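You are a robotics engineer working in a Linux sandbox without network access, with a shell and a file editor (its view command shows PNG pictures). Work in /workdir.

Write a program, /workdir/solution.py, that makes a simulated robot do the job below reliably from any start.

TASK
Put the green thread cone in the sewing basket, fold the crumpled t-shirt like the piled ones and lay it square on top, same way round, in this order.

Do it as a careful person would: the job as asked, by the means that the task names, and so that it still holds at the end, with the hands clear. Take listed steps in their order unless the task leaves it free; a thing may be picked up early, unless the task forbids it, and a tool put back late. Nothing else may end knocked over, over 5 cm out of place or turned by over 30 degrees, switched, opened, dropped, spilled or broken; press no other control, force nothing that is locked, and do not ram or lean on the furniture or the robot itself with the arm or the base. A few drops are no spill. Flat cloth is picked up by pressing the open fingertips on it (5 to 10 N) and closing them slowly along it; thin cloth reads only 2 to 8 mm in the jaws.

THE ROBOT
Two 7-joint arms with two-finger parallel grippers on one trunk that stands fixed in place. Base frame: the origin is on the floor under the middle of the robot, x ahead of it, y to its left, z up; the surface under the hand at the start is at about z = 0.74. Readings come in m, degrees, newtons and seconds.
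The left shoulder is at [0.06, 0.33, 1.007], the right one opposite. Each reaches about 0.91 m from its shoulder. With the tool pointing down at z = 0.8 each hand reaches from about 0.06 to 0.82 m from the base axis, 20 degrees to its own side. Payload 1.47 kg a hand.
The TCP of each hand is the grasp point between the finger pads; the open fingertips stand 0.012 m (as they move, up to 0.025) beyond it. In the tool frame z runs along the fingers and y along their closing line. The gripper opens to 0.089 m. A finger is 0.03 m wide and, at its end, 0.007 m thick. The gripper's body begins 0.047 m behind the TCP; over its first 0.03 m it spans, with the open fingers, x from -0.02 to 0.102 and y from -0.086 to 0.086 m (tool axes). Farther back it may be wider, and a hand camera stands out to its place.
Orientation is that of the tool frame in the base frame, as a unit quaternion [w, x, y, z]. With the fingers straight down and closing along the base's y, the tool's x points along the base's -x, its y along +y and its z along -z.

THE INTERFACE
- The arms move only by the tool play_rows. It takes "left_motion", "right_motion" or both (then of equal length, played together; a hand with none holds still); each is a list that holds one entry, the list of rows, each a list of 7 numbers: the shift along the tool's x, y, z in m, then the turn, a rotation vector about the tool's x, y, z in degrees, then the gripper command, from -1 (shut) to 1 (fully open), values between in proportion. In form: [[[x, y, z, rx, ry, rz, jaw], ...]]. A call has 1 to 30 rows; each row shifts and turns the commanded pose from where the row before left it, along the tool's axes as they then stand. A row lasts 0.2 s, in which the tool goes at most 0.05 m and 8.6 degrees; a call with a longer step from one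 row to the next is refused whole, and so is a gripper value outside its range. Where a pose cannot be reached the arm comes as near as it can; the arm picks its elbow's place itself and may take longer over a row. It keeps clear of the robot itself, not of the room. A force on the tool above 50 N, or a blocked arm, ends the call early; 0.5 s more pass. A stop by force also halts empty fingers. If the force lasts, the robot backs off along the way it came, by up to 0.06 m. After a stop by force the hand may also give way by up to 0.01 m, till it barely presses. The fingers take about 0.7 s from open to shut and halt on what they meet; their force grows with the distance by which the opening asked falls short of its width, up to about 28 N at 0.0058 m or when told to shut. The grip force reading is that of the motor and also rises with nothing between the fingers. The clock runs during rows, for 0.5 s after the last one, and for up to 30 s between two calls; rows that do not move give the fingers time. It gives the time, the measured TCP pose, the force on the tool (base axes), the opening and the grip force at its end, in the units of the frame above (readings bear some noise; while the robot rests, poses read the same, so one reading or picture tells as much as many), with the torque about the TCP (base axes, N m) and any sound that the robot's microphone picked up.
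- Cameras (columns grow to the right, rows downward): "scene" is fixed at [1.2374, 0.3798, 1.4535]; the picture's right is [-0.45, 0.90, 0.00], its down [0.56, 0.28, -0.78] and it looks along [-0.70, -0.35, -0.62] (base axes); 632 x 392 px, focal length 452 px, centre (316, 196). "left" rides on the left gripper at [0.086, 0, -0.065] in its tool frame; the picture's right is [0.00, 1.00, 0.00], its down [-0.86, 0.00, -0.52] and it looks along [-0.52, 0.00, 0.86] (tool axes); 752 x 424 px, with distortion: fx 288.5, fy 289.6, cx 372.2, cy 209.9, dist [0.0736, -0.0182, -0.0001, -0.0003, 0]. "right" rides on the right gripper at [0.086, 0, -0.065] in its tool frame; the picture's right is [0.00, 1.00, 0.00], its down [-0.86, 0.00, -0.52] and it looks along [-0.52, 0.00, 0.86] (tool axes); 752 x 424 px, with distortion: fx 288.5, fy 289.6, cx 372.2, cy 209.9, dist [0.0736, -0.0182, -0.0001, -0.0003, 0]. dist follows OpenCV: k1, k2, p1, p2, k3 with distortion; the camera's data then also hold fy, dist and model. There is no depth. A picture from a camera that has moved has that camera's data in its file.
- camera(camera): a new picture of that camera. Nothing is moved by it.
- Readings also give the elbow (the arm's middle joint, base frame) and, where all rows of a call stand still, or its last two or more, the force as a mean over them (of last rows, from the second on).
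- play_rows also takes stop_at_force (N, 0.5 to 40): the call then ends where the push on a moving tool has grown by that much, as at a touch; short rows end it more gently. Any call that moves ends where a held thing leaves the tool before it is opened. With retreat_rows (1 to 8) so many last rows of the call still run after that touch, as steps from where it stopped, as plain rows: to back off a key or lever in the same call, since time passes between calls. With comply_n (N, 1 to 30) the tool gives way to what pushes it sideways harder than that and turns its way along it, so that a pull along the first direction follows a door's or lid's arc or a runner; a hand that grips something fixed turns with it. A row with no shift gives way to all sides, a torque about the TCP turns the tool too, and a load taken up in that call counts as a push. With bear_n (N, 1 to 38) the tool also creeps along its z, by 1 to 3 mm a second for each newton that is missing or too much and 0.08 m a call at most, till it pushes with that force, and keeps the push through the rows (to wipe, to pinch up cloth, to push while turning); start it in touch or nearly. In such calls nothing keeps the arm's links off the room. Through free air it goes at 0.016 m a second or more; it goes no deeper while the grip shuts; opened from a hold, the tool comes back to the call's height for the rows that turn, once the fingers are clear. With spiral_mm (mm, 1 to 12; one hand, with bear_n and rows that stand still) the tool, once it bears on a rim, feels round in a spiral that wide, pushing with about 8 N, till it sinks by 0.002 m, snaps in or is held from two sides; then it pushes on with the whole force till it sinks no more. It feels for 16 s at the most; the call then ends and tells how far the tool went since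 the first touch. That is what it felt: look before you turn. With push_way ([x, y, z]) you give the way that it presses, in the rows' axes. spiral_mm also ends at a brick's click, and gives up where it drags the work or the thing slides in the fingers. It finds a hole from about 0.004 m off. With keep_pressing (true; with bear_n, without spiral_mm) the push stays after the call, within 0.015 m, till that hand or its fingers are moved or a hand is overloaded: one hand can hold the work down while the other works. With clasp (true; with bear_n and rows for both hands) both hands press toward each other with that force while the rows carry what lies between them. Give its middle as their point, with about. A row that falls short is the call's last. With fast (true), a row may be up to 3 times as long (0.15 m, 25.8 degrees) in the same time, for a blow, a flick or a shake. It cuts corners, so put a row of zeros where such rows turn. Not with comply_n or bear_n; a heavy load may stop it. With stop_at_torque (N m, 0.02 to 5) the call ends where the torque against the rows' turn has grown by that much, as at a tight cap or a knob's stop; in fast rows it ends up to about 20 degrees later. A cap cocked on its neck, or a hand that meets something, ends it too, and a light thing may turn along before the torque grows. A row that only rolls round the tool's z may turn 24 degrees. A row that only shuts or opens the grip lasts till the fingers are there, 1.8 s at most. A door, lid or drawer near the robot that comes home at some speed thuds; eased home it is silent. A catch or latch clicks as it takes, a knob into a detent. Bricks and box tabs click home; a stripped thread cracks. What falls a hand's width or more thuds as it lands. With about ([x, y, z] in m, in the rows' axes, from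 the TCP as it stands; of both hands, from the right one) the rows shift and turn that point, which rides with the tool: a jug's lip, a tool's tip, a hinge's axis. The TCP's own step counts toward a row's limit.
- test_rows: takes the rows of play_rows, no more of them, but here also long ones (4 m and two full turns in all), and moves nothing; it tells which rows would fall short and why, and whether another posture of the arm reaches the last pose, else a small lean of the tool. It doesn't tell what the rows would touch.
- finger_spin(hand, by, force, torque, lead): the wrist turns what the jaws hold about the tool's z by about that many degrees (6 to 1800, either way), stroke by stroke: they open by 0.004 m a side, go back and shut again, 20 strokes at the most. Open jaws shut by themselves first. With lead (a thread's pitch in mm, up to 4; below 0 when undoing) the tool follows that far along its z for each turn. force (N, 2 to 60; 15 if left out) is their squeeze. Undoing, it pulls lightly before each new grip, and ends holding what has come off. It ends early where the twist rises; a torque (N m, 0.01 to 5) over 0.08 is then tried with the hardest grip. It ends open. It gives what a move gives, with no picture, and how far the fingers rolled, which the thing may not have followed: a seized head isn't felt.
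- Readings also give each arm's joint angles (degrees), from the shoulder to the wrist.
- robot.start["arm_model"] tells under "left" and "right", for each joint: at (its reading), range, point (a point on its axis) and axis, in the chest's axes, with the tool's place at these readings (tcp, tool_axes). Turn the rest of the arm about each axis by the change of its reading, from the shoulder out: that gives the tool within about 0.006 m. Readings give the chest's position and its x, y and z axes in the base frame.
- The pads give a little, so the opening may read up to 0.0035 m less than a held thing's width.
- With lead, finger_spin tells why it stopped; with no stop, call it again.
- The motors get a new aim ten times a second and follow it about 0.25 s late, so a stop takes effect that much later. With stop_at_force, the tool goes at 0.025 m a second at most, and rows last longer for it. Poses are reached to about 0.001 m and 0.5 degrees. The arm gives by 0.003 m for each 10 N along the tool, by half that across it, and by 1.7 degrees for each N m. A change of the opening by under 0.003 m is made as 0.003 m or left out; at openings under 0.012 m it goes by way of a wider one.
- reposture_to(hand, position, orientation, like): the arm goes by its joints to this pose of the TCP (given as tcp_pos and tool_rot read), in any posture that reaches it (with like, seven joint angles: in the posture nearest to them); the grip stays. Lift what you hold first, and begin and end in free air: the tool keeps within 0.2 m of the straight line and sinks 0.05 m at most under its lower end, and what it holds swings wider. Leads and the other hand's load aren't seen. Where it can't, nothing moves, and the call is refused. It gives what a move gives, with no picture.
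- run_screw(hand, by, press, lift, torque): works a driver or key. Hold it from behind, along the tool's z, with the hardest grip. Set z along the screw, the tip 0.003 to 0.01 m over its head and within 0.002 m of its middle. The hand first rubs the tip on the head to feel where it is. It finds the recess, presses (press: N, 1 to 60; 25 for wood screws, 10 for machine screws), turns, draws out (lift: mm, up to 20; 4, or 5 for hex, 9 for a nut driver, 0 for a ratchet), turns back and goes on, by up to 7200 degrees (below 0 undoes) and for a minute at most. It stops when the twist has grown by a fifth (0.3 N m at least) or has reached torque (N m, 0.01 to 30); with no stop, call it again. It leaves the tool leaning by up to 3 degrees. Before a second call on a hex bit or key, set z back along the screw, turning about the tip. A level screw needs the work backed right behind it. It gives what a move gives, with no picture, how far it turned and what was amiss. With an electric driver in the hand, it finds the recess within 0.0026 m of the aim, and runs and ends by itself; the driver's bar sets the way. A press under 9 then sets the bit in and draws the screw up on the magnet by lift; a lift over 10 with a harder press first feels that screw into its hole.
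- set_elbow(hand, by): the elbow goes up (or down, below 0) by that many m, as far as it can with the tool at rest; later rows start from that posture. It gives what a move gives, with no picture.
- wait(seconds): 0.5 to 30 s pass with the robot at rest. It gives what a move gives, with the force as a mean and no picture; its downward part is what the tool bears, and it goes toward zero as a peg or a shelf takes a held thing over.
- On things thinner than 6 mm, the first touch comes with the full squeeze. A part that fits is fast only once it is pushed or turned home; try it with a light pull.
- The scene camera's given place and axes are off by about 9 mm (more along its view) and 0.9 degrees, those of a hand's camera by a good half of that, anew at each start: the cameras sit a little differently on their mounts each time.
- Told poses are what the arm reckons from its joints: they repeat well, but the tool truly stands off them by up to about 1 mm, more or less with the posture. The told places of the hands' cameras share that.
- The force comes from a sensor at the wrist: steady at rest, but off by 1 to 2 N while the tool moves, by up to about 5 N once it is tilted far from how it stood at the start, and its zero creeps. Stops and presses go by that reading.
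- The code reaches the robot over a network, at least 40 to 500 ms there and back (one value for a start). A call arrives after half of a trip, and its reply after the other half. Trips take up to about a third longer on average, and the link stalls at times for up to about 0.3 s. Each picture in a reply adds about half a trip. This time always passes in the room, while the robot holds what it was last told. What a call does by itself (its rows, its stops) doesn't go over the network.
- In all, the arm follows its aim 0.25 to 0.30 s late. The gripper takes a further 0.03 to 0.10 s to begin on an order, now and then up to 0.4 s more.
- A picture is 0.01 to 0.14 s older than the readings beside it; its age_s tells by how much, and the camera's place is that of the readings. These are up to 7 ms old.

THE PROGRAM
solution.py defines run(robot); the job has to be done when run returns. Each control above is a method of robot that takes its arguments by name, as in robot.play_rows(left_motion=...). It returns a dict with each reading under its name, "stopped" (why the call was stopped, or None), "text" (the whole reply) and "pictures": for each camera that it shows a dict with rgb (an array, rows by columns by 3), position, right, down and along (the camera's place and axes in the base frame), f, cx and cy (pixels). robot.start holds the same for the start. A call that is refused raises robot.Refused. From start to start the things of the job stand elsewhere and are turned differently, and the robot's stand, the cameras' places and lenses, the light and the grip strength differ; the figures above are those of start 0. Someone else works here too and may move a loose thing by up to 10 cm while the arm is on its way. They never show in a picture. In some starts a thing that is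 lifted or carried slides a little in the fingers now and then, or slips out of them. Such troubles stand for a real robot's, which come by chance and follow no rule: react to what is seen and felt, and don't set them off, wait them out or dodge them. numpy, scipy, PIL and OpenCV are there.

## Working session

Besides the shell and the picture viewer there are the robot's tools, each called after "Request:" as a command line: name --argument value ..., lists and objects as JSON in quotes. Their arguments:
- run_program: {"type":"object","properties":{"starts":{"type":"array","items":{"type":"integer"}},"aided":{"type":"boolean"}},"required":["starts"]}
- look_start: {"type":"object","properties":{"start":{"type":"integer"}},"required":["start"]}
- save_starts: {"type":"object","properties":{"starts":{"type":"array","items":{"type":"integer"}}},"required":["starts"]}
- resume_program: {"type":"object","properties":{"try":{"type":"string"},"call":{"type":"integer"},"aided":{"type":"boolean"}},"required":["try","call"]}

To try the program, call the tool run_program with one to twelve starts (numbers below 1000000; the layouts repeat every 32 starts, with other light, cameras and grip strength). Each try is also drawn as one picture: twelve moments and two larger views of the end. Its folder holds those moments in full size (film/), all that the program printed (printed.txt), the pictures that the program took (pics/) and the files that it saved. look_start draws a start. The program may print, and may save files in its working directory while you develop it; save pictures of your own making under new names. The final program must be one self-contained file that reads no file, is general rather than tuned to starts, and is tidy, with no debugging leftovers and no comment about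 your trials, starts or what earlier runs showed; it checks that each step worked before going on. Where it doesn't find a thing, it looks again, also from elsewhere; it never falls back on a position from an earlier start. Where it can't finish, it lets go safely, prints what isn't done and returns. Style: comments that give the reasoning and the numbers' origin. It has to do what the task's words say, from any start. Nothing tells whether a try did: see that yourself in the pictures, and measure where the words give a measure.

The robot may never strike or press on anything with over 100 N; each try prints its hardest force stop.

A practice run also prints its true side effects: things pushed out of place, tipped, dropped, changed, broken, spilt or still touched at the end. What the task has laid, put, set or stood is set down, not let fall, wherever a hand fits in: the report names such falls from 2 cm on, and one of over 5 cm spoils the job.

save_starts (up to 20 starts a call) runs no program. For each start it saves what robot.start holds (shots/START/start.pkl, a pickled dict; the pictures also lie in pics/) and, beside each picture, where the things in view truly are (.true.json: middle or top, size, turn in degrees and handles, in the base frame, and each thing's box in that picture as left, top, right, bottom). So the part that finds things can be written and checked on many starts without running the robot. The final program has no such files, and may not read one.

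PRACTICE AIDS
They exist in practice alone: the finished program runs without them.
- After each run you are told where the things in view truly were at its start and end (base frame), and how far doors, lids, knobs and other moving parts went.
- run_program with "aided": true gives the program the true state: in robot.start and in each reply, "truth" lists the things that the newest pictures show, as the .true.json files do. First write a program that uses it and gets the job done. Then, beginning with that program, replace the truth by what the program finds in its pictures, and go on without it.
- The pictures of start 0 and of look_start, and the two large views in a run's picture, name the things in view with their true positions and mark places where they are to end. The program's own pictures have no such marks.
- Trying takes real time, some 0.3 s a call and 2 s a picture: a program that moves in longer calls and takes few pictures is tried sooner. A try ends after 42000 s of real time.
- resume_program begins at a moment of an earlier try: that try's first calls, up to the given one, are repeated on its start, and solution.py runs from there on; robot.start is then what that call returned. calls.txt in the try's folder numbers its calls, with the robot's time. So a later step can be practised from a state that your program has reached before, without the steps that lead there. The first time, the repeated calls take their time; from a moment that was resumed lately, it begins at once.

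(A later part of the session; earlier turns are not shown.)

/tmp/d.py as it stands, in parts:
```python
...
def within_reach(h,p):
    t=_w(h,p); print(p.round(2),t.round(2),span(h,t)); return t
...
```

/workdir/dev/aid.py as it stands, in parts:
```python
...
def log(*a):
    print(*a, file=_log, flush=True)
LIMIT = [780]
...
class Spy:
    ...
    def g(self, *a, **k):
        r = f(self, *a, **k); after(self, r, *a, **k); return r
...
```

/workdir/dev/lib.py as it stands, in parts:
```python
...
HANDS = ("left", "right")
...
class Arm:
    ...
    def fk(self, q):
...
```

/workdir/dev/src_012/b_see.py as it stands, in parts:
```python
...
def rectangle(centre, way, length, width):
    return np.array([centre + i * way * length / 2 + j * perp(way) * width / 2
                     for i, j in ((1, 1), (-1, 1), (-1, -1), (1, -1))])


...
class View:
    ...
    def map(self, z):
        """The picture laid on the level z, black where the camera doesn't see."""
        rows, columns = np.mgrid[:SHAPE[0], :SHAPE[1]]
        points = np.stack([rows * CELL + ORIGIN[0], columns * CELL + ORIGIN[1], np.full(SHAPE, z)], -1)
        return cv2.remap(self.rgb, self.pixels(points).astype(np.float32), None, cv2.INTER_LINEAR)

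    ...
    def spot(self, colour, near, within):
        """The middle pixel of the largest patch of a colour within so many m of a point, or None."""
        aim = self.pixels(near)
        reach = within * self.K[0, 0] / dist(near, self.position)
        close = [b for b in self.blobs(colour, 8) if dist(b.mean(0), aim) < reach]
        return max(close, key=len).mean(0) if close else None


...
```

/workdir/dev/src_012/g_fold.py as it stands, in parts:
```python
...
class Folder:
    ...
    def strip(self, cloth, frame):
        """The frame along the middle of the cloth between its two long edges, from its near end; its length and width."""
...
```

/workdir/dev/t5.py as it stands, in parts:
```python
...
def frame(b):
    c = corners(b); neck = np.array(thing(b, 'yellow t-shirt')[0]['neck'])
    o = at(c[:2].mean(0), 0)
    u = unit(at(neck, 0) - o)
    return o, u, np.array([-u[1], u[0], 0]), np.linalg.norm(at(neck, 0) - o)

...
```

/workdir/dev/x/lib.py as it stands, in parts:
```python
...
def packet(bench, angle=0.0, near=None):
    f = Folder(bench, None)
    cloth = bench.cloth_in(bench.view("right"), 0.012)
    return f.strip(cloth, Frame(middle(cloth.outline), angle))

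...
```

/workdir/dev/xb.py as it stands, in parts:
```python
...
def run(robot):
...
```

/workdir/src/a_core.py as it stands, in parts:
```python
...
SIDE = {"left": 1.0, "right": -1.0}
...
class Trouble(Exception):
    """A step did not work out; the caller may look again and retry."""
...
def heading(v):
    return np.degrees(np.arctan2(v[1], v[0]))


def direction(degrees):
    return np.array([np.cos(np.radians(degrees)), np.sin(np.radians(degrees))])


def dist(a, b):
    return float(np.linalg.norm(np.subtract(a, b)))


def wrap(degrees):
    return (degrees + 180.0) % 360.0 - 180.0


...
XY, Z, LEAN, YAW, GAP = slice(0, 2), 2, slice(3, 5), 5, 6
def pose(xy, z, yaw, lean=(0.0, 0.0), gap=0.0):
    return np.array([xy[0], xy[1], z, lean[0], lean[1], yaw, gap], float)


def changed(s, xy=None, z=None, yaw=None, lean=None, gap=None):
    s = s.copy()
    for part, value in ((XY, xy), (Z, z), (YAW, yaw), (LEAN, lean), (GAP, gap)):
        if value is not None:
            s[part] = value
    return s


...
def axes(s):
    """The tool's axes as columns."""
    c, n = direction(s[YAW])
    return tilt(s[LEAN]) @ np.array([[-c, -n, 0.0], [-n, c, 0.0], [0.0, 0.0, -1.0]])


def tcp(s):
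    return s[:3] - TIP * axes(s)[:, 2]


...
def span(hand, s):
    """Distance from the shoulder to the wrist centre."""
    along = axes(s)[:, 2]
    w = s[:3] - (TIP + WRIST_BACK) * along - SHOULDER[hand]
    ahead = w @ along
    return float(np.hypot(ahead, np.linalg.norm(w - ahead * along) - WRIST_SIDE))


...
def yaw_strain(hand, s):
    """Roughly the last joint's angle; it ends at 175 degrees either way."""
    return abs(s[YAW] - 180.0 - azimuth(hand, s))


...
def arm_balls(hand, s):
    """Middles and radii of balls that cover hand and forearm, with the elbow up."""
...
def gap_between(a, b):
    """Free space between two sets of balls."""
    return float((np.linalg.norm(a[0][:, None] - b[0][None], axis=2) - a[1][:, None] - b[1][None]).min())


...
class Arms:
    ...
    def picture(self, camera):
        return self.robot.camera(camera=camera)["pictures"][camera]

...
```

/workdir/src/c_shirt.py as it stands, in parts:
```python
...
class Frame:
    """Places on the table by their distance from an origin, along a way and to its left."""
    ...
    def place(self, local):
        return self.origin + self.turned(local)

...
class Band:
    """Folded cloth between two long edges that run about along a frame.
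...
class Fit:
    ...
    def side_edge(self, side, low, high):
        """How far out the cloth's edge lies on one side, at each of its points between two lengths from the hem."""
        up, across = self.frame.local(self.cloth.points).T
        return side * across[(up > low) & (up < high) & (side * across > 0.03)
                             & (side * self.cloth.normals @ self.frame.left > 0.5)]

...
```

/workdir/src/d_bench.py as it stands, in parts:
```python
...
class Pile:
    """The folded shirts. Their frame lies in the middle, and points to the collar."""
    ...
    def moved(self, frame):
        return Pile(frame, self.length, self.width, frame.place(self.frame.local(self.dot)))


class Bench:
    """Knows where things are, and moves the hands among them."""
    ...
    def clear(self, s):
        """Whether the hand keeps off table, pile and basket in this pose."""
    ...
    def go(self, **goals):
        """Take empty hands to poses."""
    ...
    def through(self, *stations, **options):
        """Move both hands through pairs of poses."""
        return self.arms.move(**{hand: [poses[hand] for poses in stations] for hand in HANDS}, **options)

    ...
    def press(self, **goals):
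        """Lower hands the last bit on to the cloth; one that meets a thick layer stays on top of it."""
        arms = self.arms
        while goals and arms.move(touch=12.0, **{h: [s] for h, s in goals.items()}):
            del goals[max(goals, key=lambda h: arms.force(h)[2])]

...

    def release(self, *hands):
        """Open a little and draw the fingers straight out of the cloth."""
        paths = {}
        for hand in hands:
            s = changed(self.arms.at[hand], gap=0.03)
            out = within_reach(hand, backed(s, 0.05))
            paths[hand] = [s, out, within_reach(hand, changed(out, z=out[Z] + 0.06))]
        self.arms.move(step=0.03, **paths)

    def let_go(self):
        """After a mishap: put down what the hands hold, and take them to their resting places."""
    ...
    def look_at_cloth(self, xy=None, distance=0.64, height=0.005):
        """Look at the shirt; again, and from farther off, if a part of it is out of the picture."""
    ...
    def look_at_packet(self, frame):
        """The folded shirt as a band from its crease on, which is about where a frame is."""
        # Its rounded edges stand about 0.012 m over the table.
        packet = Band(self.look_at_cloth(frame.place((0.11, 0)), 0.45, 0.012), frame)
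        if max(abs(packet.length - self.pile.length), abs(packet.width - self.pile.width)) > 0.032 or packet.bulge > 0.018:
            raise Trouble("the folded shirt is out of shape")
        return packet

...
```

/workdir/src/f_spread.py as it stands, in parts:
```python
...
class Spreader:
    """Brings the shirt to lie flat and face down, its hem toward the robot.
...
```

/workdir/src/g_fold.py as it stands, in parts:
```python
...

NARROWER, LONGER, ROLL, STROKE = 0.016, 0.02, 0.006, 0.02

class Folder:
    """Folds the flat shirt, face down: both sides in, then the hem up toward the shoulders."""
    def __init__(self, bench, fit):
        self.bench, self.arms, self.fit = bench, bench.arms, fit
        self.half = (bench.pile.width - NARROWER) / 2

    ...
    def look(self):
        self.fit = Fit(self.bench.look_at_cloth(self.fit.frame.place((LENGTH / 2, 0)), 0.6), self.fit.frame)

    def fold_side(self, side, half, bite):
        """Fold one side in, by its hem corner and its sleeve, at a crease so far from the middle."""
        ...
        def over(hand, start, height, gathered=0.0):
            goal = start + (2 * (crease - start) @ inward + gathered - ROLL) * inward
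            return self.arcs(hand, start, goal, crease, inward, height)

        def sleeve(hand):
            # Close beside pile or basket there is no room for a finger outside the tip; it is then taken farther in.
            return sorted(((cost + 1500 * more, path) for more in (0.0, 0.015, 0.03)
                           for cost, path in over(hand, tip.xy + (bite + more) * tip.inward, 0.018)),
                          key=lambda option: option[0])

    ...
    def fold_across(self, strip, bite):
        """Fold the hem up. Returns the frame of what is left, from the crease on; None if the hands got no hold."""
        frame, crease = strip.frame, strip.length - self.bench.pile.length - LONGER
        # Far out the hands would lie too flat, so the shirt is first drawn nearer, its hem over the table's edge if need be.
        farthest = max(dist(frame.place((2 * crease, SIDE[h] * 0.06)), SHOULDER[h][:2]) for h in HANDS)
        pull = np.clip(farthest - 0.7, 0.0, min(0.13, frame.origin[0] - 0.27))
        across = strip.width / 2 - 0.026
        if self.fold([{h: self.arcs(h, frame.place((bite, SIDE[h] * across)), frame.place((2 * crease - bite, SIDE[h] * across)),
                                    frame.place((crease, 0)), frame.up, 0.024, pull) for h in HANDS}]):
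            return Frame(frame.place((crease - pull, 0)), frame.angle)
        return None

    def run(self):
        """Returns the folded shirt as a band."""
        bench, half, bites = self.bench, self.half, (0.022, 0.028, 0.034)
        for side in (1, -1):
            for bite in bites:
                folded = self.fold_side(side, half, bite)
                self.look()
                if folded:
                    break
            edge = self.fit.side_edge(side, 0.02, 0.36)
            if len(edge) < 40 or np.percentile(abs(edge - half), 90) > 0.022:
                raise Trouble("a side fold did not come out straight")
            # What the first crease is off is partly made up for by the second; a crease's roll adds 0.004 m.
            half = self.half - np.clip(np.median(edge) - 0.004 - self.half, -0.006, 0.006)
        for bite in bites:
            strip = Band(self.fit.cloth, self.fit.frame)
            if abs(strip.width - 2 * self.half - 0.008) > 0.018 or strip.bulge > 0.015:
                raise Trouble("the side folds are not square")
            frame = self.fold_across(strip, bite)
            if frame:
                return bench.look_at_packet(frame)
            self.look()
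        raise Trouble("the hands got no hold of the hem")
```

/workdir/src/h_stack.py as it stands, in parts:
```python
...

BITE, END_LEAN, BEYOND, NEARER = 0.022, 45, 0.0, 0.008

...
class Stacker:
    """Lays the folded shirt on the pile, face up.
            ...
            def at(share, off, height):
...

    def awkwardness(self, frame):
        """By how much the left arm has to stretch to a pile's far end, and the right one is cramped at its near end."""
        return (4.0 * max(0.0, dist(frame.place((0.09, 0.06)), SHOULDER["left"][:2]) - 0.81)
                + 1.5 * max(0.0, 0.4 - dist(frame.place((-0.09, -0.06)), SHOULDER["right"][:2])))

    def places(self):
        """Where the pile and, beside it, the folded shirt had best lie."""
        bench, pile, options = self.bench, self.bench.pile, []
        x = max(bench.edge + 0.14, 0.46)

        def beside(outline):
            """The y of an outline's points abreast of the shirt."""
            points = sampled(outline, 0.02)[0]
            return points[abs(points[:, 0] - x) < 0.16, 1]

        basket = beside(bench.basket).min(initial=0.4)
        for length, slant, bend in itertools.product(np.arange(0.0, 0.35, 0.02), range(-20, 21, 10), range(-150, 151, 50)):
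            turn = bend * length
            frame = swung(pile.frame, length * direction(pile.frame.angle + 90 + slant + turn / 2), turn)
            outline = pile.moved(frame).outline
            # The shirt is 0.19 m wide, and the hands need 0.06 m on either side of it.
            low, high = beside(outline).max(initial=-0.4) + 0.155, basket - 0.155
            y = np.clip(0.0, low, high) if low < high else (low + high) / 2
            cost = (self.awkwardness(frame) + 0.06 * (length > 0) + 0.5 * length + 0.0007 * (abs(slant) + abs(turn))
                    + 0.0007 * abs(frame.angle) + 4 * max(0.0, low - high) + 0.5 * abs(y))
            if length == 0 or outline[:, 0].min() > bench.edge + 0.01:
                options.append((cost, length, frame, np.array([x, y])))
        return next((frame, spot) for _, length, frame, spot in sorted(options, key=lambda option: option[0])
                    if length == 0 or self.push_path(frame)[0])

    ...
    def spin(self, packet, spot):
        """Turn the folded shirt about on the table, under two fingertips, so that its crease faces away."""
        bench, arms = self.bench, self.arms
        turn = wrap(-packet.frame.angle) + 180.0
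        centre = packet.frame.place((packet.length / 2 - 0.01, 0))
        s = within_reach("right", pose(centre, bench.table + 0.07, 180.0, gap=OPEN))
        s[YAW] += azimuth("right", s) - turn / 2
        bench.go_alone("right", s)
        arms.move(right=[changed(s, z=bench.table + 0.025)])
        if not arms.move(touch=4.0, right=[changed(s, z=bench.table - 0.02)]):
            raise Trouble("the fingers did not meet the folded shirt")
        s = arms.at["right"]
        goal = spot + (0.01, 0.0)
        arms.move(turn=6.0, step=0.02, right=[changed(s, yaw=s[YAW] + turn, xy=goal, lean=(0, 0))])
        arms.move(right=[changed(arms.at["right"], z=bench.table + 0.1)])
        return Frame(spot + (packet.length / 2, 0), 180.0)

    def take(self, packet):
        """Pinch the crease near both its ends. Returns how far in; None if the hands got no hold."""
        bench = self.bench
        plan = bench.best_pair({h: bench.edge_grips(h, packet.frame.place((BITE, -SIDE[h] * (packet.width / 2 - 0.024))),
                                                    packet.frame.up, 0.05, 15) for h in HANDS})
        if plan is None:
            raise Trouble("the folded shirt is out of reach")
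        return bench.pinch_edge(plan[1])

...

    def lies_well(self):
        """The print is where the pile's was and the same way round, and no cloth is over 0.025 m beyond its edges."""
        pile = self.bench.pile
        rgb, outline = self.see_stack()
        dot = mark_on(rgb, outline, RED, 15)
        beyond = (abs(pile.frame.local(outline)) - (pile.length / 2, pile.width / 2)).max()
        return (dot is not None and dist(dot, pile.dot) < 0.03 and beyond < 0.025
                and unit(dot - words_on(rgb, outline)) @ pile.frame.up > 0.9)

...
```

```bash
cd /workdir; cat dev/k1.py | head -40; python3 - <<'E'
import pickle,numpy as np
L=pickle.load(open('dev/layouts.pkl','rb'))
for n in range(32): print(n,{k:np.round(v,2).tolist() for k,v in L[n].items() if k in('edge','pile','pyaw','basket')})
E
```

```text
exec(open('dev/lib.py').read())
import pickle
st=pickle.load(open('shots/1/start.pkl','rb'))
A=Arm(st,'right')
q=np.radians([-38.0, 36.2, 54.9, 51.5, -26.9, 134.4, -175.3])
print(A.fk(q)[:2])
q0=np.radians([20,-5,0,116,0,70,20])
print(A.fk(q0)[:2])
for z,pitch in [(0.755,0),(0.755,20),(0.755,40),(1.0,0),(1.1,0),(1.2,0),(1.3,0),(1.2,30),(1.3,30),(1.4,30),(1.3,60),(1.4,60),(1.4,90)]:
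    out=[]
    for y in [-0.33,-0.15,0,0.15,0.3]:
        xm=None
        q=q0
        for x in np.arange(0.2,1.0,0.01):
            R=rot([0,1,0],-pitch)@down(180)
            q,e=A.ik(np.array([x,y,z]),R,q)
            if e<1e-3: xm=round(x,2)
        out.append(xm and float(xm))
    print(z,pitch,out)
0 {'edge': 0.34, 'pile': [0.73, -0.45], 'pyaw': -21.0, 'basket': [0.62, 0.32]}
1 {'edge': 0.19, 'pile': [0.47, -0.43], 'pyaw': 22.0, 'basket': [0.51, 0.4]}
2 {'edge': 0.36, 'pile': [0.6, -0.3], 'pyaw': -17.0, 'basket': [0.7, 0.49]}
3 {'edge': 0.29, 'pile': [0.67, -0.4], 'pyaw': -10.0, 'basket': [0.5, 0.4]}
4 {'edge': 0.19, 'pile': [0.56, -0.48], 'pyaw': -2.0, 'basket': [0.38, 0.29]}
5 {'edge': 0.25, 'pile': [0.53, -0.43], 'pyaw': 0.0, 'basket': [0.46, 0.34]}
6 {'edge': 0.23, 'pile': [0.57, -0.43], 'pyaw': 3.0, 'basket': [0.42, 0.34]}
7 {'edge': 0.2, 'pile': [0.46, -0.33], 'pyaw': 13.0, 'basket': [0.41, 0.45]}
8 {'edge': 0.26, 'pile': [0.55, -0.29], 'pyaw': 22.0, 'basket': [0.53, 0.51]}
9 {'edge': 0.19, 'pile': [0.37, -0.43], 'pyaw': 35.0, 'basket': [0.46, 0.39]}
10 {'edge': 0.25, 'pile': [0.6, -0.36], 'pyaw': -16.0, 'basket': [0.59, 0.44]}
11 {'edge': 0.21, 'pile': [0.45, -0.3], 'pyaw': -22.0, 'basket': [0.47, 0.48]}
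12 {'edge': 0.19, 'pile': [0.4, -0.5], 'pyaw': 11.0, 'basket': [0.47, 0.28]}
13 {'edge': 0.19, 'pile': [0.55, -0.4], 'pyaw': -22.0, 'basket': [0.53, 0.37]}
14 {'edge': 0.4, 'pile': [0.6, -0.48], 'pyaw': 0.0, 'basket': [0.67, 0.3]}
15 {'edge': 0.2, 'pile': [0.45, -0.43], 'pyaw': 72.51, 'basket': [0.36, 0.36]}
16 {'edge': 0.19, 'pile': [0.33, -0.4], 'pyaw': -2.0, 'basket': [0.37, 0.37]}
17 {'edge': 0.2, 'pile': [0.55, -0.36], 'pyaw': -6.0, 'basket': [0.44, 0.45]}
18 {'edge': 0.32, 'pile': [0.57, -0.52], 'pyaw': 10.3, 'basket': [0.7, 0.24]}
19 {'edge': 0.23, 'pile': [0.55, -0.54], 'pyaw': -3.0, 'basket': [0.52, 0.23]}
20 {'edge': 0.28, 'pile': [0.49, -0.5], 'pyaw': 3.0, 'basket': [0.58, 0.27]}
21 {'edge': 0.39, 'pile': [0.66, -0.53], 'pyaw': -6.0, 'basket': [0.59, 0.29]}
22 {'edge': 0.29, 'pile': [0.67, -0.59], 'pyaw': -26.0, 'basket': [0.53, 0.21]}
23 {'edge': 0.2, 'pile': [0.54, -0.3], 'pyaw': -1.0, 'basket': [0.5, 0.48]}
24 {'edge': 0.38, 'pile': [0.7, -0.45], 'pyaw': -29.05, 'basket': [0.62, 0.27]}
25 {'edge': 0.16, 'pile': [0.48, -0.49], 'pyaw': -8.0, 'basket': [0.35, 0.29]}
26 {'edge': 0.39, 'pile': [0.66, -0.17], 'pyaw': 11.0, 'basket': [0.62, 0.58]}
27 {'edge': 0.24, 'pile': [0.54, -0.22], 'pyaw': 3.0, 'basket': [0.45, 0.55]}
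28 {'edge': 0.24, 'pile': [0.52, -0.47], 'pyaw': 30.0, 'basket': [0.57, 0.34]}
29 {'edge': 0.29, 'pile': [0.64, -0.25], 'pyaw': -11.0, 'basket': [0.63, 0.57]}
30 {'edge': 0.29, 'pile': [0.55, -0.29], 'pyaw': 23.0, 'basket': [0.6, 0.54]}
31 {'edge': 0.28, 'pile': [0.64, -0.27], 'pyaw': 5.0, 'basket': [0.6, 0.54]}
```

```bash
cd /workdir; grep -n "class Arm" -A32 dev/lib.py
```

```text
153:class Arm:
154-    def __init__(self, start, h):
155-        m = start["arm_model"][h]
156-        self.q0 = np.radians(m["at"])
157-        self.lo, self.hi = np.radians(m["range"]).T
158-        c = np.array(start["chest position"])
159-        self.point = np.array(m["point"]) + c
160-        self.axis = np.array(m["axis"]); self.axis /= np.linalg.norm(self.axis, axis=1)[:, None]
161-        self.tcp = np.array(m["tcp"]) + c
162-        self.R0 = Rot.from_matrix(np.array(m["tool_axes"]).T).as_matrix()
163-        self.K = [np.array([[0, -a[2], a[1]], [a[2], 0, -a[0]], [-a[1], a[0], 0]]) for a in self.axis]
164-
165-    def fk(self, q):
166-        R, t = np.eye(3), np.zeros(3)
167-        pts, axs = np.zeros((7, 3)), np.zeros((7, 3))
168-        for i in range(7):
169-            pts[i], axs[i] = R @ self.point[i] + t, R @ self.axis[i]
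170-            d = q[i] - self.q0[i]
171-            S = np.eye(3) + np.sin(d) * self.K[i] + (1 - np.cos(d)) * self.K[i] @ self.K[i]
172-            t = t + R @ (self.point[i] - S @ self.point[i])
173-            R = R @ S
174-        return R @ self.tcp + t, R @ self.R0, pts, axs
175-
176-    def ik(self, p, R, q, iters=60):
177-        q = np.array(q, float)
178-        for _ in range(iters):
179-            pp, RR, pts, axs = self.fk(q)
180-            e = np.r_[p - pp, 0.25 * cv2.Rodrigues(R @ RR.T)[0].ravel()]
181-            if np.linalg.norm(e) < 3e-4:
182-                break
183-            J = np.vstack([np.cross(axs, pp - pts).T, 0.25 * axs.T])
184-            dq = J.T @ np.linalg.solve(J @ J.T + 4e-4 * np.eye(6), e)
185-            q = np.clip(q + dq * min(1, 0.3 / np.abs(dq).max()), self.lo, self.hi)
```

```bash
cd /workdir; cat > dev/ik.py <<'E'
import pickle,glob
exec(''.join(open(f).read() for f in sorted(glob.glob('/workdir/src/[a-d]_*.py'))))
np.set_printoptions(precision=3,suppress=True,linewidth=200)
Rot=Rotation
L=open('/workdir/dev/lib.py').read(); exec(L[L.index('class Arm:'):L.index('    def ik(self')])
st=pickle.load(open('/workdir/shots/3/start.pkl','rb')); ARM={h:Arm(st,h) for h in HANDS}
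def ik(h,s,q,lim=False):
    A=ARM[h]; q=np.array(q,float); p,R=tcp(s),axes(s)
    for _ in range(40):
        pp,RR,pts,axs=A.fk(q); e=np.r_[p-pp,0.25*cv2.Rodrigues(R@RR.T)[0].ravel()]
        if np.linalg.norm(e)<3e-4: break
        J=np.vstack([np.cross(axs,pp-pts).T,0.25*axs.T]); dq=J.T@np.linalg.solve(J@J.T+4e-4*np.eye(6),e)
        q=q+dq*min(1,0.2/np.abs(dq).max())
    return q,np.linalg.norm(e)
def track(h,path,show=True):
    s=pose((0.42,0.38*SIDE[h]),1.04,180+25*SIDE[h]); q,_=ik(h,s,np.radians([-8*SIDE[h],-22,0,123,0,80,17])); out=[]
    for t in path:
        n=max(1,int(max(np.linalg.norm((t-s)[:3])/0.02,np.linalg.norm((t-s)[3:6])/5))); worst=0
        for k in range(1,n+1): q,e=ik(h,s+(t-s)*k/n,q); worst=max(worst,e)
        s=t; out.append(np.degrees(q))
        show and print(h[0],t[:6].round(2),np.degrees(q).round().astype(int),'err %.3f span %.2f strain %.0f'%(worst,span(h,t),yaw_strain(h,t)))
    return np.array(out)
E
cat > dev/k2.py <<'E'
exec(open('dev/ik.py').read())
import sys
for h in HANDS:
  for al in (0,25):
    sg=SIDE[h]; y0=180-sg*(180-al); pile=Frame((0.613,-0.244),13); out=np.array([0,sg]); po=sg*pile.left; a=np.array([0.39,0.005])+0.065*out
    mid=180-sg*90; e=pile.place((0.07,sg*0.065))
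    track(h,[pose(a,0.85,y0,-6*out),pose(a,0.745,y0,-6*out),pose(a,0.745,y0,-25*out),pose(a+(0.02,0),0.82,y0+sg*20,-45*out),pose(a+(0.1,0),0.92,mid-sg*30,-55*out),pose(a+(0.16,0),1.02,mid,-60*out),
      pose(pile.place((-0.11,sg*0.065)),1.02,mid+13,-60*po),pose(pile.place((0.02,sg*0.065)),0.92,180-sg*45+13,-55*po),pose(e,0.79,180+13,-45*po)]); print()
E
python3 dev/k2.py
```

```text
l [ 0.39  0.07  0.85 -0.   -6.    0.  ] [  39   -4   -3  139    7   42 -149] err 0.000 span 0.34 strain 145
l [ 0.39  0.07  0.74 -0.   -6.    0.  ] [  39   11   -2  143   13   23 -155] err 0.000 span 0.33 strain 145
l [  0.39   0.07   0.74  -0.   -25.     0.  ] [  21   10   13  146   63   21 -205] err 0.000 span 0.29 strain 155
l [  0.41   0.07   0.82  -0.   -45.    20.  ] [  12    2    8  145   75   43 -203] err 0.000 span 0.28 strain 146
l [  0.49   0.07   0.92  -0.   -55.    60.  ] [   7    4    3  130   69   60 -155] err 0.000 span 0.36 strain 112
l [  0.55   0.07   1.02  -0.   -60.    90.  ] [   5    7    1  113   66   71 -115] err 0.000 span 0.44 strain 85
l [  0.49  -0.21   1.02  13.5  -58.46 103.  ] [  29   14   20  108   81   22 -100] err 0.000 span 0.44 strain 37
l [  0.62  -0.18   0.92  12.37 -53.59 148.  ] [ 28  35  10  90  71  30 -54] err 0.000 span 0.52 strain 1
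l [  0.67  -0.16   0.79  10.12 -43.85 193.  ] [34 55 -1 72 64 33 -3] err 0.000 span 0.58 strain 43

l [ 0.39  0.07  0.85 -0.   -6.   25.  ] [  35   -4    1  139    7   42 -124] err 0.000 span 0.34 strain 120
l [ 0.39  0.07  0.74 -0.   -6.   25.  ] [  35   11    2  143   11   23 -128] err 0.000 span 0.33 strain 120
l [  0.39   0.07   0.74  -0.   -25.    25.  ] [  17   11   17  146   62   20 -180] err 0.000 span 0.29 strain 130
l [  0.41   0.07   0.82  -0.   -45.    45.  ] [   7    2   13  145   75   43 -178] err 0.000 span 0.28 strain 121
l [  0.49   0.07   0.92  -0.   -55.    60.  ] [   2    4    8  130   68   60 -155] err 0.000 span 0.36 strain 112
l [  0.55   0.07   1.02  -0.   -60.    90.  ] [   0    7    6  113   65   70 -115] err 0.000 span 0.44 strain 85
l [  0.49  -0.21   1.02  13.5  -58.46 103.  ] [  25   14   25  108   80   21 -100] err 0.000 span 0.44 strain 37
l [  0.62  -0.18   0.92  12.37 -53.59 148.  ] [ 25  36  14  90  69  28 -54] err 0.000 span 0.52 strain 1
l [  0.67  -0.16   0.79  10.12 -43.85 193.  ] [33 55  2 73 61 32 -2] err 0.000 span 0.58 strain 43

r [  0.39  -0.06   0.85  -0.     6.   360.  ] [  48   -3  -11  138    6   42 -147] err 0.000 span 0.35 strain 144
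r [  0.39  -0.06   0.74  -0.     6.   360.  ] [  48   12   -9  141   16   24 -156] err 0.000 span 0.33 strain 144
r [  0.39  -0.06   0.74  -0.    25.   360.  ] [  30   11    5  144   64   21 -205] err 0.000 span 0.29 strain 153
r [  0.41  -0.06   0.82  -0.    45.   340.  ] [  21    3    0  145   76   43 -203] err 0.000 span 0.28 strain 145
r [  0.49  -0.06   0.92  -0.    55.   300.  ] [  16    5   -5  130   70   59 -155] err 0.000 span 0.36 strain 111
r [  0.55  -0.06   1.02  -0.    60.   270.  ] [  14    7   -7  113   67   71 -115] err 0.000 span 0.44 strain 83
r [  0.52  -0.33   1.02 -13.5   58.46 283.  ] [  -9   23  -21   90   50  112 -135] err 0.000 span 0.53 strain 125
r [  0.65  -0.3    0.92 -12.37  53.59 238.  ] [ -6  49 -21  63  58 107 -85] err 0.000 span 0.60 strain 73
r [  0.7   -0.29   0.79 -10.12  43.85 193.  ] [ -1  65 -25  52  60  96 -41] err 0.000 span 0.62 strain 24

r [  0.39  -0.06   0.85  -0.     6.   335.  ] [  44   -3   -7  138    7   42 -123] err 0.000 span 0.35 strain 119
r [  0.39  -0.06   0.74  -0.     6.   335.  ] [  44   12   -6  141   15   24 -130] err 0.000 span 0.33 strain 119
r [  0.39  -0.06   0.74  -0.    25.   335.  ] [  26   11   10  145   63   21 -180] err 0.000 span 0.29 strain 128
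r [  0.41  -0.06   0.82  -0.    45.   315.  ] [  16    3    5  145   76   43 -178] err 0.000 span 0.28 strain 120
r [  0.49  -0.06   0.92  -0.    55.   300.  ] [  11    5    0  130   69   59 -155] err 0.000 span 0.36 strain 111
r [  0.55  -0.06   1.02  -0.    60.   270.  ] [   9    7   -2  113   67   70 -115] err 0.000 span 0.44 strain 83
r [  0.52  -0.33   1.02 -13.5   58.46 283.  ] [ -13   22  -16   90   49  111 -134] err 0.000 span 0.53 strain 125
r [  0.65  -0.3    0.92 -12.37  53.59 238.  ] [ -8  49 -17  63  56 105 -84] err 0.000 span 0.60 strain 73
r [  0.7   -0.29   0.79 -10.12  43.85 193.  ] [ -2  65 -22  52  57  94 -40] err 0.000 span 0.62 strain 24
```

```bash
cd /workdir; cp -r src dev/src_021; python3 - <<'E'
p='src/h_stack.py'; s=open(p).read()
a=s.index('    def take(self, packet):'); b=s.index('    def lies_well(self):')
s=s[:a]+'''    def held(self, frame, along, height, half, roll, lean):
        """Poses for both hands on the shirt's corners, either side of a frame that points away from the robot.

        The fingers lean toward each other. Rolling from 0 to 180 degrees about them turns the shirt over."""
        return {h: within_reach(h, pose(frame.place((along, SIDE[h] * half)), height,
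                                        frame.angle + 180.0 - SIDE[h] * (180.0 - roll), -SIDE[h] * lean * frame.left))
                for h in HANDS}

    def take(self, packet):
        """Pinch both corners of the open end through all layers. Returns whether that worked.

        The inner finger pins them, and the hand tips so that the outer one stays on the table as it sweeps in."""
        bench, arms, paths = self.bench, self.arms, {}
        for hand in HANDS:
            yaw = wrap(packet.frame.angle + 180.0) + 180.0 - SIDE[hand] * (180.0 - SLANT)
            inward = -SIDE[hand] * direction(yaw + 90.0)
            pinned = packet.frame.place((packet.length - FROM_END, -SIDE[hand] * (packet.width / 2 - BITE)))
            paths[hand] = []
            for gap in (0.05, 0.042, 0.034, 0.026, 0.018, 0.012):
                lean = np.arcsin(LAYERS / (gap + 0.007))
                s = pose(pinned - inward * gap / 2 * np.cos(lean), bench.table + LAYERS - gap / 2 * np.sin(lean),
                         yaw, np.degrees(lean) * inward, gap)
                paths[hand].append(within_reach(hand, s))
        bench.go(**{h: changed(path[0], z=path[0][Z] + 0.045) for h, path in paths.items()})
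        bench.press(**{h: path[0] for h, path in paths.items()})
        arms.move(step=0.003, **{h: path[1:] + [changed(path[-1], gap=0.0)] * 2 for h, path in paths.items()})
        if min(arms.width(hand) for hand in HANDS) > THICK:
            return True
        bench.release(*HANDS)
        return False

    def lay(self, packet):
        """Lift the shirt till it hangs, crease down, and turn it over on to the pile, from the near end to the far one."""
        bench, arms, pile = self.bench, self.arms, self.bench.pile
        left, right = (arms.at[hand][XY] for hand in HANDS)
        here, half = Frame((left + right) / 2, heading(left - right) - 90.0), dist(left, right) / 2
        drop, top = packet.length - FROM_END, bench.pile_top
        crease, high = -packet.length / 2 + ONWARD, top + drop + 0.025
        bench.through(self.held(here, 0.01, bench.table + 0.06, half, 42, 15),
                      self.held(here, 0.05, bench.table + 0.14, half, 65, 35),
                      self.held(here, 0.1, high, half, 90, 55),
                      self.held(pile.frame, crease - 0.025, high, half, 90, 55), step=0.03)
        if not all(arms.holds(hand) for hand in HANDS):
            raise Trouble("the shirt slipped out of a hand")
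        # The crease is drawn over the pile's near edge, which keeps the shirt taut.
        arc = [self.held(pile.frame, crease + drop * np.sin(np.radians(swing)),
                         top + 0.008 + 0.88 * drop * np.cos(np.radians(swing)), half,
                         90 + swing * (90 - SLANT) / 90, 55 - swing / 9) for swing in (0, 25, 50, 70, 90)]
        bench.through(*arc, step=0.02)
        bench.release(*HANDS, gap=0.02)

'''+s[b:]
s=s.replace('BITE, END_LEAN, BEYOND, NEARER = 0.022, 45, 0.0, 0.008','BITE, SLANT, FROM_END, LAYERS, THICK, ONWARD = 0.028, 25.0, 0.048, 0.005, 0.003, 0.0')
a=s.index('    def awkwardness(self'); b=s.index('    def places(self')
s=s[:a]+'''    def awkwardness(self, frame):
        """By how much the arms would have to stretch to a pile's far corners, with their fingers leaning inward."""
        return sum(4.0 * max(0.0, span(h, pose(frame.place((0.065, SIDE[h] * 0.065)), self.bench.pile_top, 180.0,
                                               -SIDE[h] * 45 * frame.left)) - limit)
                   for h, limit in (("left", 0.62), ("right", 0.67)))

'''+s[b:]
s=s.replace("x = max(bench.edge + 0.14, 0.46)","x = max(bench.edge + 0.14, 0.52)")
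open(p,'w').write(s)

p='src/d_bench.py'; s=open(p).read()
s=s.replace('''    def release(self, *hands):''','''    def release(self, *hands, gap=0.03):''').replace("s = changed(self.arms.at[hand], gap=0.03)\n            out","s = changed(self.arms.at[hand], gap=gap)\n            out")
open(p,'w').write(s)

p='src/g_fold.py'; s=open(p).read()
s=s.replace('NARROWER, LONGER, ROLL, STROKE = 0.016, 0.02, 0.006, 0.02','ROLL, STROKE, SHORT = 0.006, 0.02, 0.022')
s=s.replace('self.half = (bench.pile.width - NARROWER) / 2','self.half = bench.pile.width / 2 + 0.003')
s=s.replace('tip.inward, 0.018))','tip.inward, 0.024))')
s=s.replace('frame, crease = strip.frame, strip.length - self.bench.pile.length - LONGER','frame, crease = strip.frame, (strip.length - SHORT) / 2')
s=s.replace('''            # What the first crease is off is partly made up for by the second; a crease's roll adds 0.004 m.
            half = self.half - np.clip(np.median(edge) - 0.004 - self.half, -0.006, 0.006)''','''            # What the first crease is off is partly made up for by the second.
            half = self.half - np.clip(np.median(edge) - bench.pile.width / 2, -0.006, 0.006)''')
s=s.replace('abs(strip.width - 2 * self.half - 0.008) > 0.018','abs(strip.width - bench.pile.width) > 0.018')
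open(p,'w').write(s)
E
cat > dev/e8.py <<'E'
# joint paths of the transfer for all layouts
exec(open('dev/ik.py').read()); exec(''.join(open(f).read() for f in sorted(glob.glob('/workdir/src/[e-h]_*.py'))))
import sys
Ls=pickle.load(open('dev/layouts.pkl','rb'))
class FA:
    def __init__(s): s.at={}; s.log={h:[] for h in HANDS}
    def move(s,step=0,turn=0,touch=None,**p):
        for h,path in p.items(): s.log[h]+=list(path); s.at[h]=path[-1]
    def width(s,h): return 0.006
    def holds(s,h): return True
for n in map(int,sys.argv[1:]) if len(sys.argv)>1 else range(32):
    L=Ls[n]; b=Bench.__new__(Bench); b.arms=FA(); b.table=0.74; b.pile_level=0.775; b.edge=L['edge']; b.go=lambda **g:b.arms.move(**{h:[s] for h,s in g.items()})
    b.basket=rectangle(L['basket'],direction(L['byaw']),.14,.18); b.pile=Pile(Frame(L['pile'],L['pyaw'] if n!=15 else -17),.221,.184,L['pile'])
    S=Stacker(b); f,spot=S.places(); was=b.pile.frame; b.pile=b.pile.moved(f)
    ang=S.facing(spot) if hasattr(S,'facing') else 0
    pk=type('P',(),dict(frame=Frame(spot+0.112*direction(ang),180+ang),length=0.224,width=0.185))
    S.take(pk); S.lay(pk); lg=b.arms.log
    q={h:track(h,lg[h],len(sys.argv)>1) for h in HANDS}
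    gap=min(gap_between(arm_balls('left',a),arm_balls('right',c)) for a,c in zip(lg['left'],lg['right']))
    print(n,'slide %.2f turn %3.0f ->'%(dist(f.origin,was.origin),f.angle-was.angle),f.origin.round(2),round(f.angle),spot.round(2),'awk %.2f'%S.awkwardness(f),'gap %.3f'%gap,*['%s j7 %4.0f %4.0f j6 %3.0f j1 %3.0f end %s clear %d|'%(h[0],q[h][:,6].min(),q[h][:,6].max(),q[h][:,5].min(),q[h][:,0].max(),lg[h][-4][3:5].round(),sum(not b.clear(s) for s in lg[h])) for h in HANDS])
E
python3 dev/e8.py
```

```text
0 slide 0.24 turn  36 -> [ 0.66 -0.22] 15 [0.52 0.03] awk 0.00 gap 0.018 l j7 -152  -21 j6  13 j1  30 end [ 12. -43.] clear 1| r j7 -138  -66 j6  13 j1  35 end [ 0. 44.] clear 1|
1 slide 0.00 turn   0 -> [ 0.47 -0.43] 22 [0.52 0.  ] awk 0.00 gap 0.018 l j7 -142    2 j6  -5 j1  92 end [ 17. -42.] clear 1| r j7 -167  -86 j6  13 j1  35 end [-17.  42.] clear 1|
2 slide 0.08 turn  12 -> [ 0.6  -0.22] -5 [0.52 0.04] awk 0.00 gap 0.018 l j7 -154  -30 j6  13 j1  28 end [ -4. -45.] clear 1| r j7 -136  -59 j6  13 j1  35 end [ 4. 45.] clear 1|
3 slide 0.14 turn  21 -> [ 0.65 -0.26] 11 [0.52 0.  ] awk 0.00 gap 0.018 l j7 -142  -18 j6  12 j1  31 end [  9. -44.] clear 1| r j7 -147  -66 j6  13 j1  35 end [-3. 44.] clear 1|
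4 slide 0.10 turn  15 -> [ 0.56 -0.39] 13 [0.52 0.  ] awk 0.00 gap 0.018 l j7 -142   -7 j6   3 j1  50 end [ 10. -44.] clear 1| r j7 -152  -76 j6  13 j1  35 end [-10.  44.] clear 1|
5 slide 0.04 turn   6 -> [ 0.53 -0.39] 6 [0.52 0.  ] awk 0.00 gap 0.018 l j7 -142  -11 j6   8 j1  46 end [  5. -45.] clear 1| r j7 -151  -75 j6  13 j1  35 end [-5. 45.] clear 1|
6 slide 0.06 turn   9 -> [ 0.57 -0.37] 12 [0.52 0.  ] awk 0.00 gap 0.018 l j7 -142   -9 j6   5 j1  45 end [  9. -44.] clear 1| r j7 -150  -74 j6  13 j1  35 end [-9. 44.] clear 1|
7 slide 0.00 turn   0 -> [ 0.46 -0.33] 13 [0.52 0.  ] awk 0.00 gap 0.018 l j7 -142  -20 j6  -6 j1  41 end [ 10. -44.] clear 1| r j7 -154  -81 j6  13 j1  35 end [-10.  44.] clear 1|
8 slide 0.00 turn   0 -> [ 0.55 -0.29] 22 [0.52 0.  ] awk 0.00 gap 0.018 l j7 -142  -17 j6 -21 j1  41 end [ 17. -42.] clear 1| r j7 -149  -73 j6  13 j1  35 end [-17.  42.] clear 1|
9 slide 0.00 turn   0 -> [ 0.37 -0.43] 35 [0.52 0.  ] awk 0.00 gap 0.018 l j7 -142   25 j6  -2 j1 126 end [ 26. -37.] clear 1| r j7 -182 -103 j6  13 j1  35 end [-26.  37.] clear 1|
10 slide 0.10 turn  15 -> [ 0.58 -0.26] -1 [0.52 0.  ] awk 0.00 gap 0.018 l j7 -142  -25 j6  12 j1  30 end [ -1. -45.] clear 1| r j7 -147  -64 j6  13 j1  35 end [ 1. 45.] clear 1|
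11 slide 0.00 turn   0 -> [ 0.45 -0.3 ] -22 [0.52 0.  ] awk 0.00 gap 0.018 l j7 -142  -31 j6  12 j1  36 end [-17. -42.] clear 1| r j7 -147  -67 j6  13 j1  35 end [17. 42.] clear 1|
12 slide 0.00 turn   0 -> [ 0.4 -0.5] 11 [0.52 0.  ] awk 0.00 gap 0.018 l j7 -142    5 j6   0 j1  85 end [  9. -44.] clear 1| r j7 -172  -94 j6  13 j1  35 end [-9. 44.] clear 1|
13 slide 0.12 turn  18 -> [ 0.56 -0.29] -4 [0.52 0.  ] awk 0.00 gap 0.018 l j7 -142  -25 j6  12 j1  33 end [ -3. -45.] clear 1| r j7 -147  -67 j6  13 j1  35 end [ 3. 45.] clear 1|
14 slide 0.12 turn  12 -> [ 0.57 -0.37] 12 [0.54 0.  ] awk 0.00 gap 0.018 l j7 -141   -9 j6   4 j1  44 end [  9. -44.] clear 1| r j7 -148  -73 j6  14 j1  32 end [-9. 44.] clear 1|
15 slide 0.06 turn   9 -> [ 0.46 -0.37] -8 [0.52 0.  ] awk 0.00 gap 0.018 l j7 -142  -20 j6  12 j1  42 end [ -6. -45.] clear 1| r j7 -147  -77 j6  13 j1  35 end [ 6. 45.] clear 1|
16 slide 0.00 turn   0 -> [ 0.33 -0.4 ] -2 [0.52 0.  ] awk 0.00 gap 0.018 l j7 -142  -20 j6  -2 j1  49 end [ -2. -45.] clear 1| r j7 -155  -89 j6  13 j1  35 end [ 2. 45.] clear 1|
17 slide 0.04 turn   6 -> [ 0.55 -0.32] 0 [0.52 0.  ] awk 0.00 gap 0.018 l j7 -142  -20 j6  12 j1  37 end [  0. -45.] clear 1| r j7 -147  -69 j6  13 j1  35 end [-0. 45.] clear 1|
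18 slide 0.10 turn  10 -> [ 0.55 -0.42] 20 [ 0.52 -0.  ] awk 0.00 gap 0.018 l j7 -141    3 j6  -0 j1  72 end [ 16. -42.] clear 1| r j7 -157  -84 j6  13 j1  35 end [-10.  41.] clear 1|
19 slide 0.12 turn  18 -> [ 0.51 -0.43] 15 [ 0.52 -0.01] awk 0.00 gap 0.018 l j7 -138   -1 j6  -1 j1  65 end [ 12. -43.] clear 1| r j7 -159  -83 j6  13 j1  35 end [-12.  43.] clear 1|
20 slide 0.06 turn   9 -> [ 0.48 -0.44] 12 [0.52 0.  ] awk 0.00 gap 0.018 l j7 -142   -2 j6  -1 j1  66 end [  9. -44.] clear 1| r j7 -161  -82 j6  13 j1  35 end [-9. 44.] clear 1|
21 slide 0.18 turn  27 -> [ 0.6  -0.36] 21 [0.53 0.  ] awk 0.00 gap 0.018 l j7 -141   -3 j6  -1 j1  56 end [ 16. -42.] clear 1| r j7 -147  -81 j6  14 j1  33 end [-4. 41.] clear 1|
22 slide 0.26 turn  39 -> [ 0.61 -0.34] 13 [ 0.52 -0.05] awk 0.01 gap 0.018 l j7 -127  -10 j6   7 j1  39 end [ 10. -44.] clear 1| r j7 -161  -72 j6  14 j1  35 end [-6. 43.] clear 1|
23 slide 0.00 turn   0 -> [ 0.54 -0.3 ] -1 [0.52 0.  ] awk 0.00 gap 0.018 l j7 -142  -23 j6  12 j1  35 end [ -1. -45.] clear 1| r j7 -147  -70 j6  13 j1  35 end [ 1. 45.] clear 1|
24 slide 0.24 turn  36 -> [ 0.66 -0.22] 7 [0.52 0.02] awk 0.04 gap 0.018 l j7 -148  -25 j6  13 j1  27 end [  7. -46.] clear 1| r j7 -141  -60 j6  13 j1  34 end [-1. 45.] clear 1|
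25 slide 0.08 turn  12 -> [ 0.48 -0.41] 4 [0.52 0.  ] awk 0.00 gap 0.018 l j7 -142  -11 j6   6 j1  49 end [  3. -45.] clear 1| r j7 -155  -81 j6  13 j1  35 end [-3. 45.] clear 1|
26 slide 0.00 turn   0 -> [ 0.66 -0.17] 11 [0.53 0.09] awk 0.00 gap 0.018 l j7 -164  -28 j6  15 j1  26 end [  9. -44.] clear 1| r j7 -130  -57 j6  15 j1  33 end [-5. 45.] clear 1|
27 slide 0.00 turn   0 -> [ 0.54 -0.22] 3 [0.52 0.03] awk 0.00 gap 0.018 l j7 -152  -33 j6  13 j1  28 end [  2. -45.] clear 1| r j7 -138  -66 j6  13 j1  35 end [-2. 45.] clear 1|
28 slide 0.00 turn   0 -> [ 0.52 -0.47] 30 [0.52 0.  ] awk 0.01 gap 0.018 l j7 -142   25 j6   8 j1  90 end [ 22. -39.] clear 1| r j7 -167  -96 j6  13 j1  35 end [-11.  36.] clear 0|
29 slide 0.08 turn  12 -> [ 0.64 -0.17] 1 [0.52 0.07] awk 0.00 gap 0.018 l j7 -163  -31 j6  14 j1  26 end [  1. -45.] clear 1| r j7 -129  -53 j6  13 j1  35 end [-1. 45.] clear 1|
30 slide 0.00 turn   0 -> [ 0.55 -0.29] 23 [0.52 0.  ] awk 0.00 gap 0.018 l j7 -142  -16 j6 -21 j1  44 end [ 18. -41.] clear 1| r j7 -150  -74 j6  13 j1  35 end [-18.  41.] clear 1|
31 slide 0.02 turn   3 -> [ 0.64 -0.25] 8 [0.52 0.  ] awk 0.00 gap 0.018 l j7 -142  -20 j6  12 j1  30 end [  6. -45.] clear 1| r j7 -147  -62 j6  13 j1  35 end [-4. 45.] clear 1|
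```

```bash
cd /workdir; python3 - <<'E'
p='src/h_stack.py'; s=open(p).read()
s=s.replace("self.held(pile.frame, crease - 0.025, high, half, 90, 55), step=0.03)","self.held(pile.frame, crease - 0.025, high, half, 105, 55), step=0.03)")
s=s.replace("""top + 0.008 + 0.88 * drop * np.cos(np.radians(swing)), half,
                         90 + swing * (90 - SLANT) / 90, 55""","""top + 0.016 + 0.84 * drop * np.cos(np.radians(swing)), half,
                         105 + swing * (75 - SLANT) / 90, 55""")
s=s.replace("""        turn = wrap(-packet.frame.angle) + 180.0
""","""        # Both wrists have as much turn left as can be if it faces a point just ahead of the shoulders.
        goal = Frame(spot, heading(spot - (0.14, 0.0)))
        turn = wrap(goal.angle - packet.frame.angle) + 180.0
""")
s=s.replace("""        goal = spot + (0.01, 0.0)
        arms.move(turn=6.0, step=0.02, right=[changed(s, yaw=s[YAW] + turn, xy=goal, lean=(0, 0))])""","""        arms.move(turn=6.0, step=0.02, right=[changed(s, yaw=s[YAW] + turn, xy=goal.place((0.01, 0)), lean=(0, 0))])""")
s=s.replace("return Frame(spot + (packet.length / 2, 0), 180.0)","return Frame(goal.place((packet.length / 2, 0)), goal.angle + 180.0)")
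open(p,'w').write(s)
p='dev/e8.py'; s=open(p).read()
s=s.replace("ang=S.facing(spot) if hasattr(S,'facing') else 0","ang=heading(spot-(0.14,0))")
open(p,'w').write(s)
E
python3 dev/e8.py | cut -c1-200 | sed -n '2p;4p;10p;13p;17p;27p;30p'
cat > dev/x/x21.py <<'E'
def lenient_run(self):
    bench, half, bite = self.bench, self.half, 0.022
    for side in (1, -1):
        self.fold_side(side, half, bite)
        self.look()
        edge = self.fit.side_edge(side, 0.02, 0.36)
        half = self.half - np.clip(np.median(edge) - bench.pile.width / 2, -0.006, 0.006)
    strip = Band(self.fit.cloth, self.fit.frame)
    return bench.look_at_packet(self.fold_across(strip, bite))
Bench.look_at_packet = lambda self, frame: Band(self.look_at_cloth(frame.place((0.11, 0)), 0.45, 0.012), frame)
_through = Bench.through
def through(self, *stations, **o):
    if sys._getframe(1).f_code.co_name == 'lay' and 'Stacker' in type(sys._getframe(1).f_locals['self']).__name__:
        for part in (stations[:2], stations[2:]):
            _through(self, *part, **o); self.arms.picture('scene')
    else: return _through(self, *stations, **o)
Bench.through = through
def experiment(bench, key):
    Stacker(bench).run(lenient_run(Folder(bench, Spreader(bench).run())))
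    bench.let_go()
LIMIT[0] = 600
E
python3 dev/xb.py dev/x/x21.py 012_start3:172
```

```text
1 slide 0.00 turn   0 -> [ 0.47 -0.43] 22 [0.52 0.  ] awk 0.00 gap 0.018 l j7 -142    4 j6  -5 j1  92 end [ 17. -42.] clear 0| r j7 -152  -85 j6  13 j1  35 end [-17.  42.] clear 0|
3 slide 0.14 turn  21 -> [ 0.65 -0.26] 11 [0.52 0.  ] awk 0.00 gap 0.018 l j7 -142  -17 j6  12 j1  31 end [  9. -44.] clear 0| r j7 -147  -65 j6  13 j1  35 end [-3. 44.] clear 0|
9 slide 0.00 turn   0 -> [ 0.37 -0.43] 35 [0.52 0.  ] awk 0.00 gap 0.018 l j7 -142   27 j6  -2 j1 126 end [ 26. -37.] clear 0| r j7 -167 -102 j6  13 j1  35 end [-26.  37.] clear 0|
12 slide 0.00 turn   0 -> [ 0.4 -0.5] 11 [0.52 0.  ] awk 0.00 gap 0.018 l j7 -142    6 j6   0 j1  85 end [  9. -44.] clear 0| r j7 -158  -93 j6  13 j1  35 end [-9. 44.] clear 0|
16 slide 0.00 turn   0 -> [ 0.33 -0.4 ] -2 [0.52 0.  ] awk 0.00 gap 0.018 l j7 -142  -18 j6  -2 j1  48 end [ -2. -45.] clear 0| r j7 -147  -88 j6  13 j1  35 end [ 2. 45.] clear 0|
26 slide 0.00 turn   0 -> [ 0.66 -0.17] 11 [0.53 0.09] awk 0.00 gap 0.018 l j7 -145  -27 j6   9 j1  25 end [  9. -44.] clear 0| r j7 -145  -56 j6  20 j1  31 end [-5. 45.] clear 0|
29 slide 0.08 turn  12 -> [ 0.64 -0.17] 1 [0.52 0.07] awk 0.00 gap 0.018 l j7 -145  -30 j6   9 j1  27 end [  1. -45.] clear 0| r j7 -146  -52 j6  18 j1  33 end [-1. 45.] clear 0|
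```

Request:
resume_program --try "012_start3" --call 172 --aided true

```text
start 3: the program ran to its end; ended at 536 s after 108 calls; force stops 0; side effects: tee pile was pushed out of place; picture: runs/022_start3/film.png
truly, at the start (base frame, m): green thread cone middle [0.373, -0.266, 0.783], turned 61.0 degrees; tee basket top [0.499, 0.402, 0.744], turned -120.0 degrees; yellow t-shirt middle [0.598, -0.012, 0.764], its own corners (two of the hem, then the upper outer ends) [[0.586, 0.017, 0.741], [0.577, -0.007, 0.741], [0.628, -0.057, 0.741], [0.515, -0.007, 0.747]], the middle of its top edge [0.658, -0.003, 0.75], 23% lying open; sewing basket middle [0.499, 0.402, 0.765], turned -120.0 degrees
truly, at the end (base frame, m): green thread cone middle [0.496, 0.407, 0.787], turned 136.0 degrees; tee basket top [0.5, 0.402, 0.744], turned -120.0 degrees; yellow t-shirt middle [0.609, -0.239, 0.799], its own corners (two of the hem, then the upper outer ends) [[0.735, -0.228, 0.803], [0.741, -0.26, 0.797], [0.522, -0.259, 0.744], [0.657, -0.215, 0.79]], the middle of its top edge [0.653, -0.228, 0.834], 26% lying open; sewing basket middle [0.5, 0.402, 0.765], turned -120.0 degrees; folded yellow t-shirt middle [0.647, -0.256, 0.771], turned -76.0 degrees; folded yellow t-shirt middle [0.659, -0.253, 0.75], turned -78.0 degrees
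Not done: the shirt does not lie square on the pile
```

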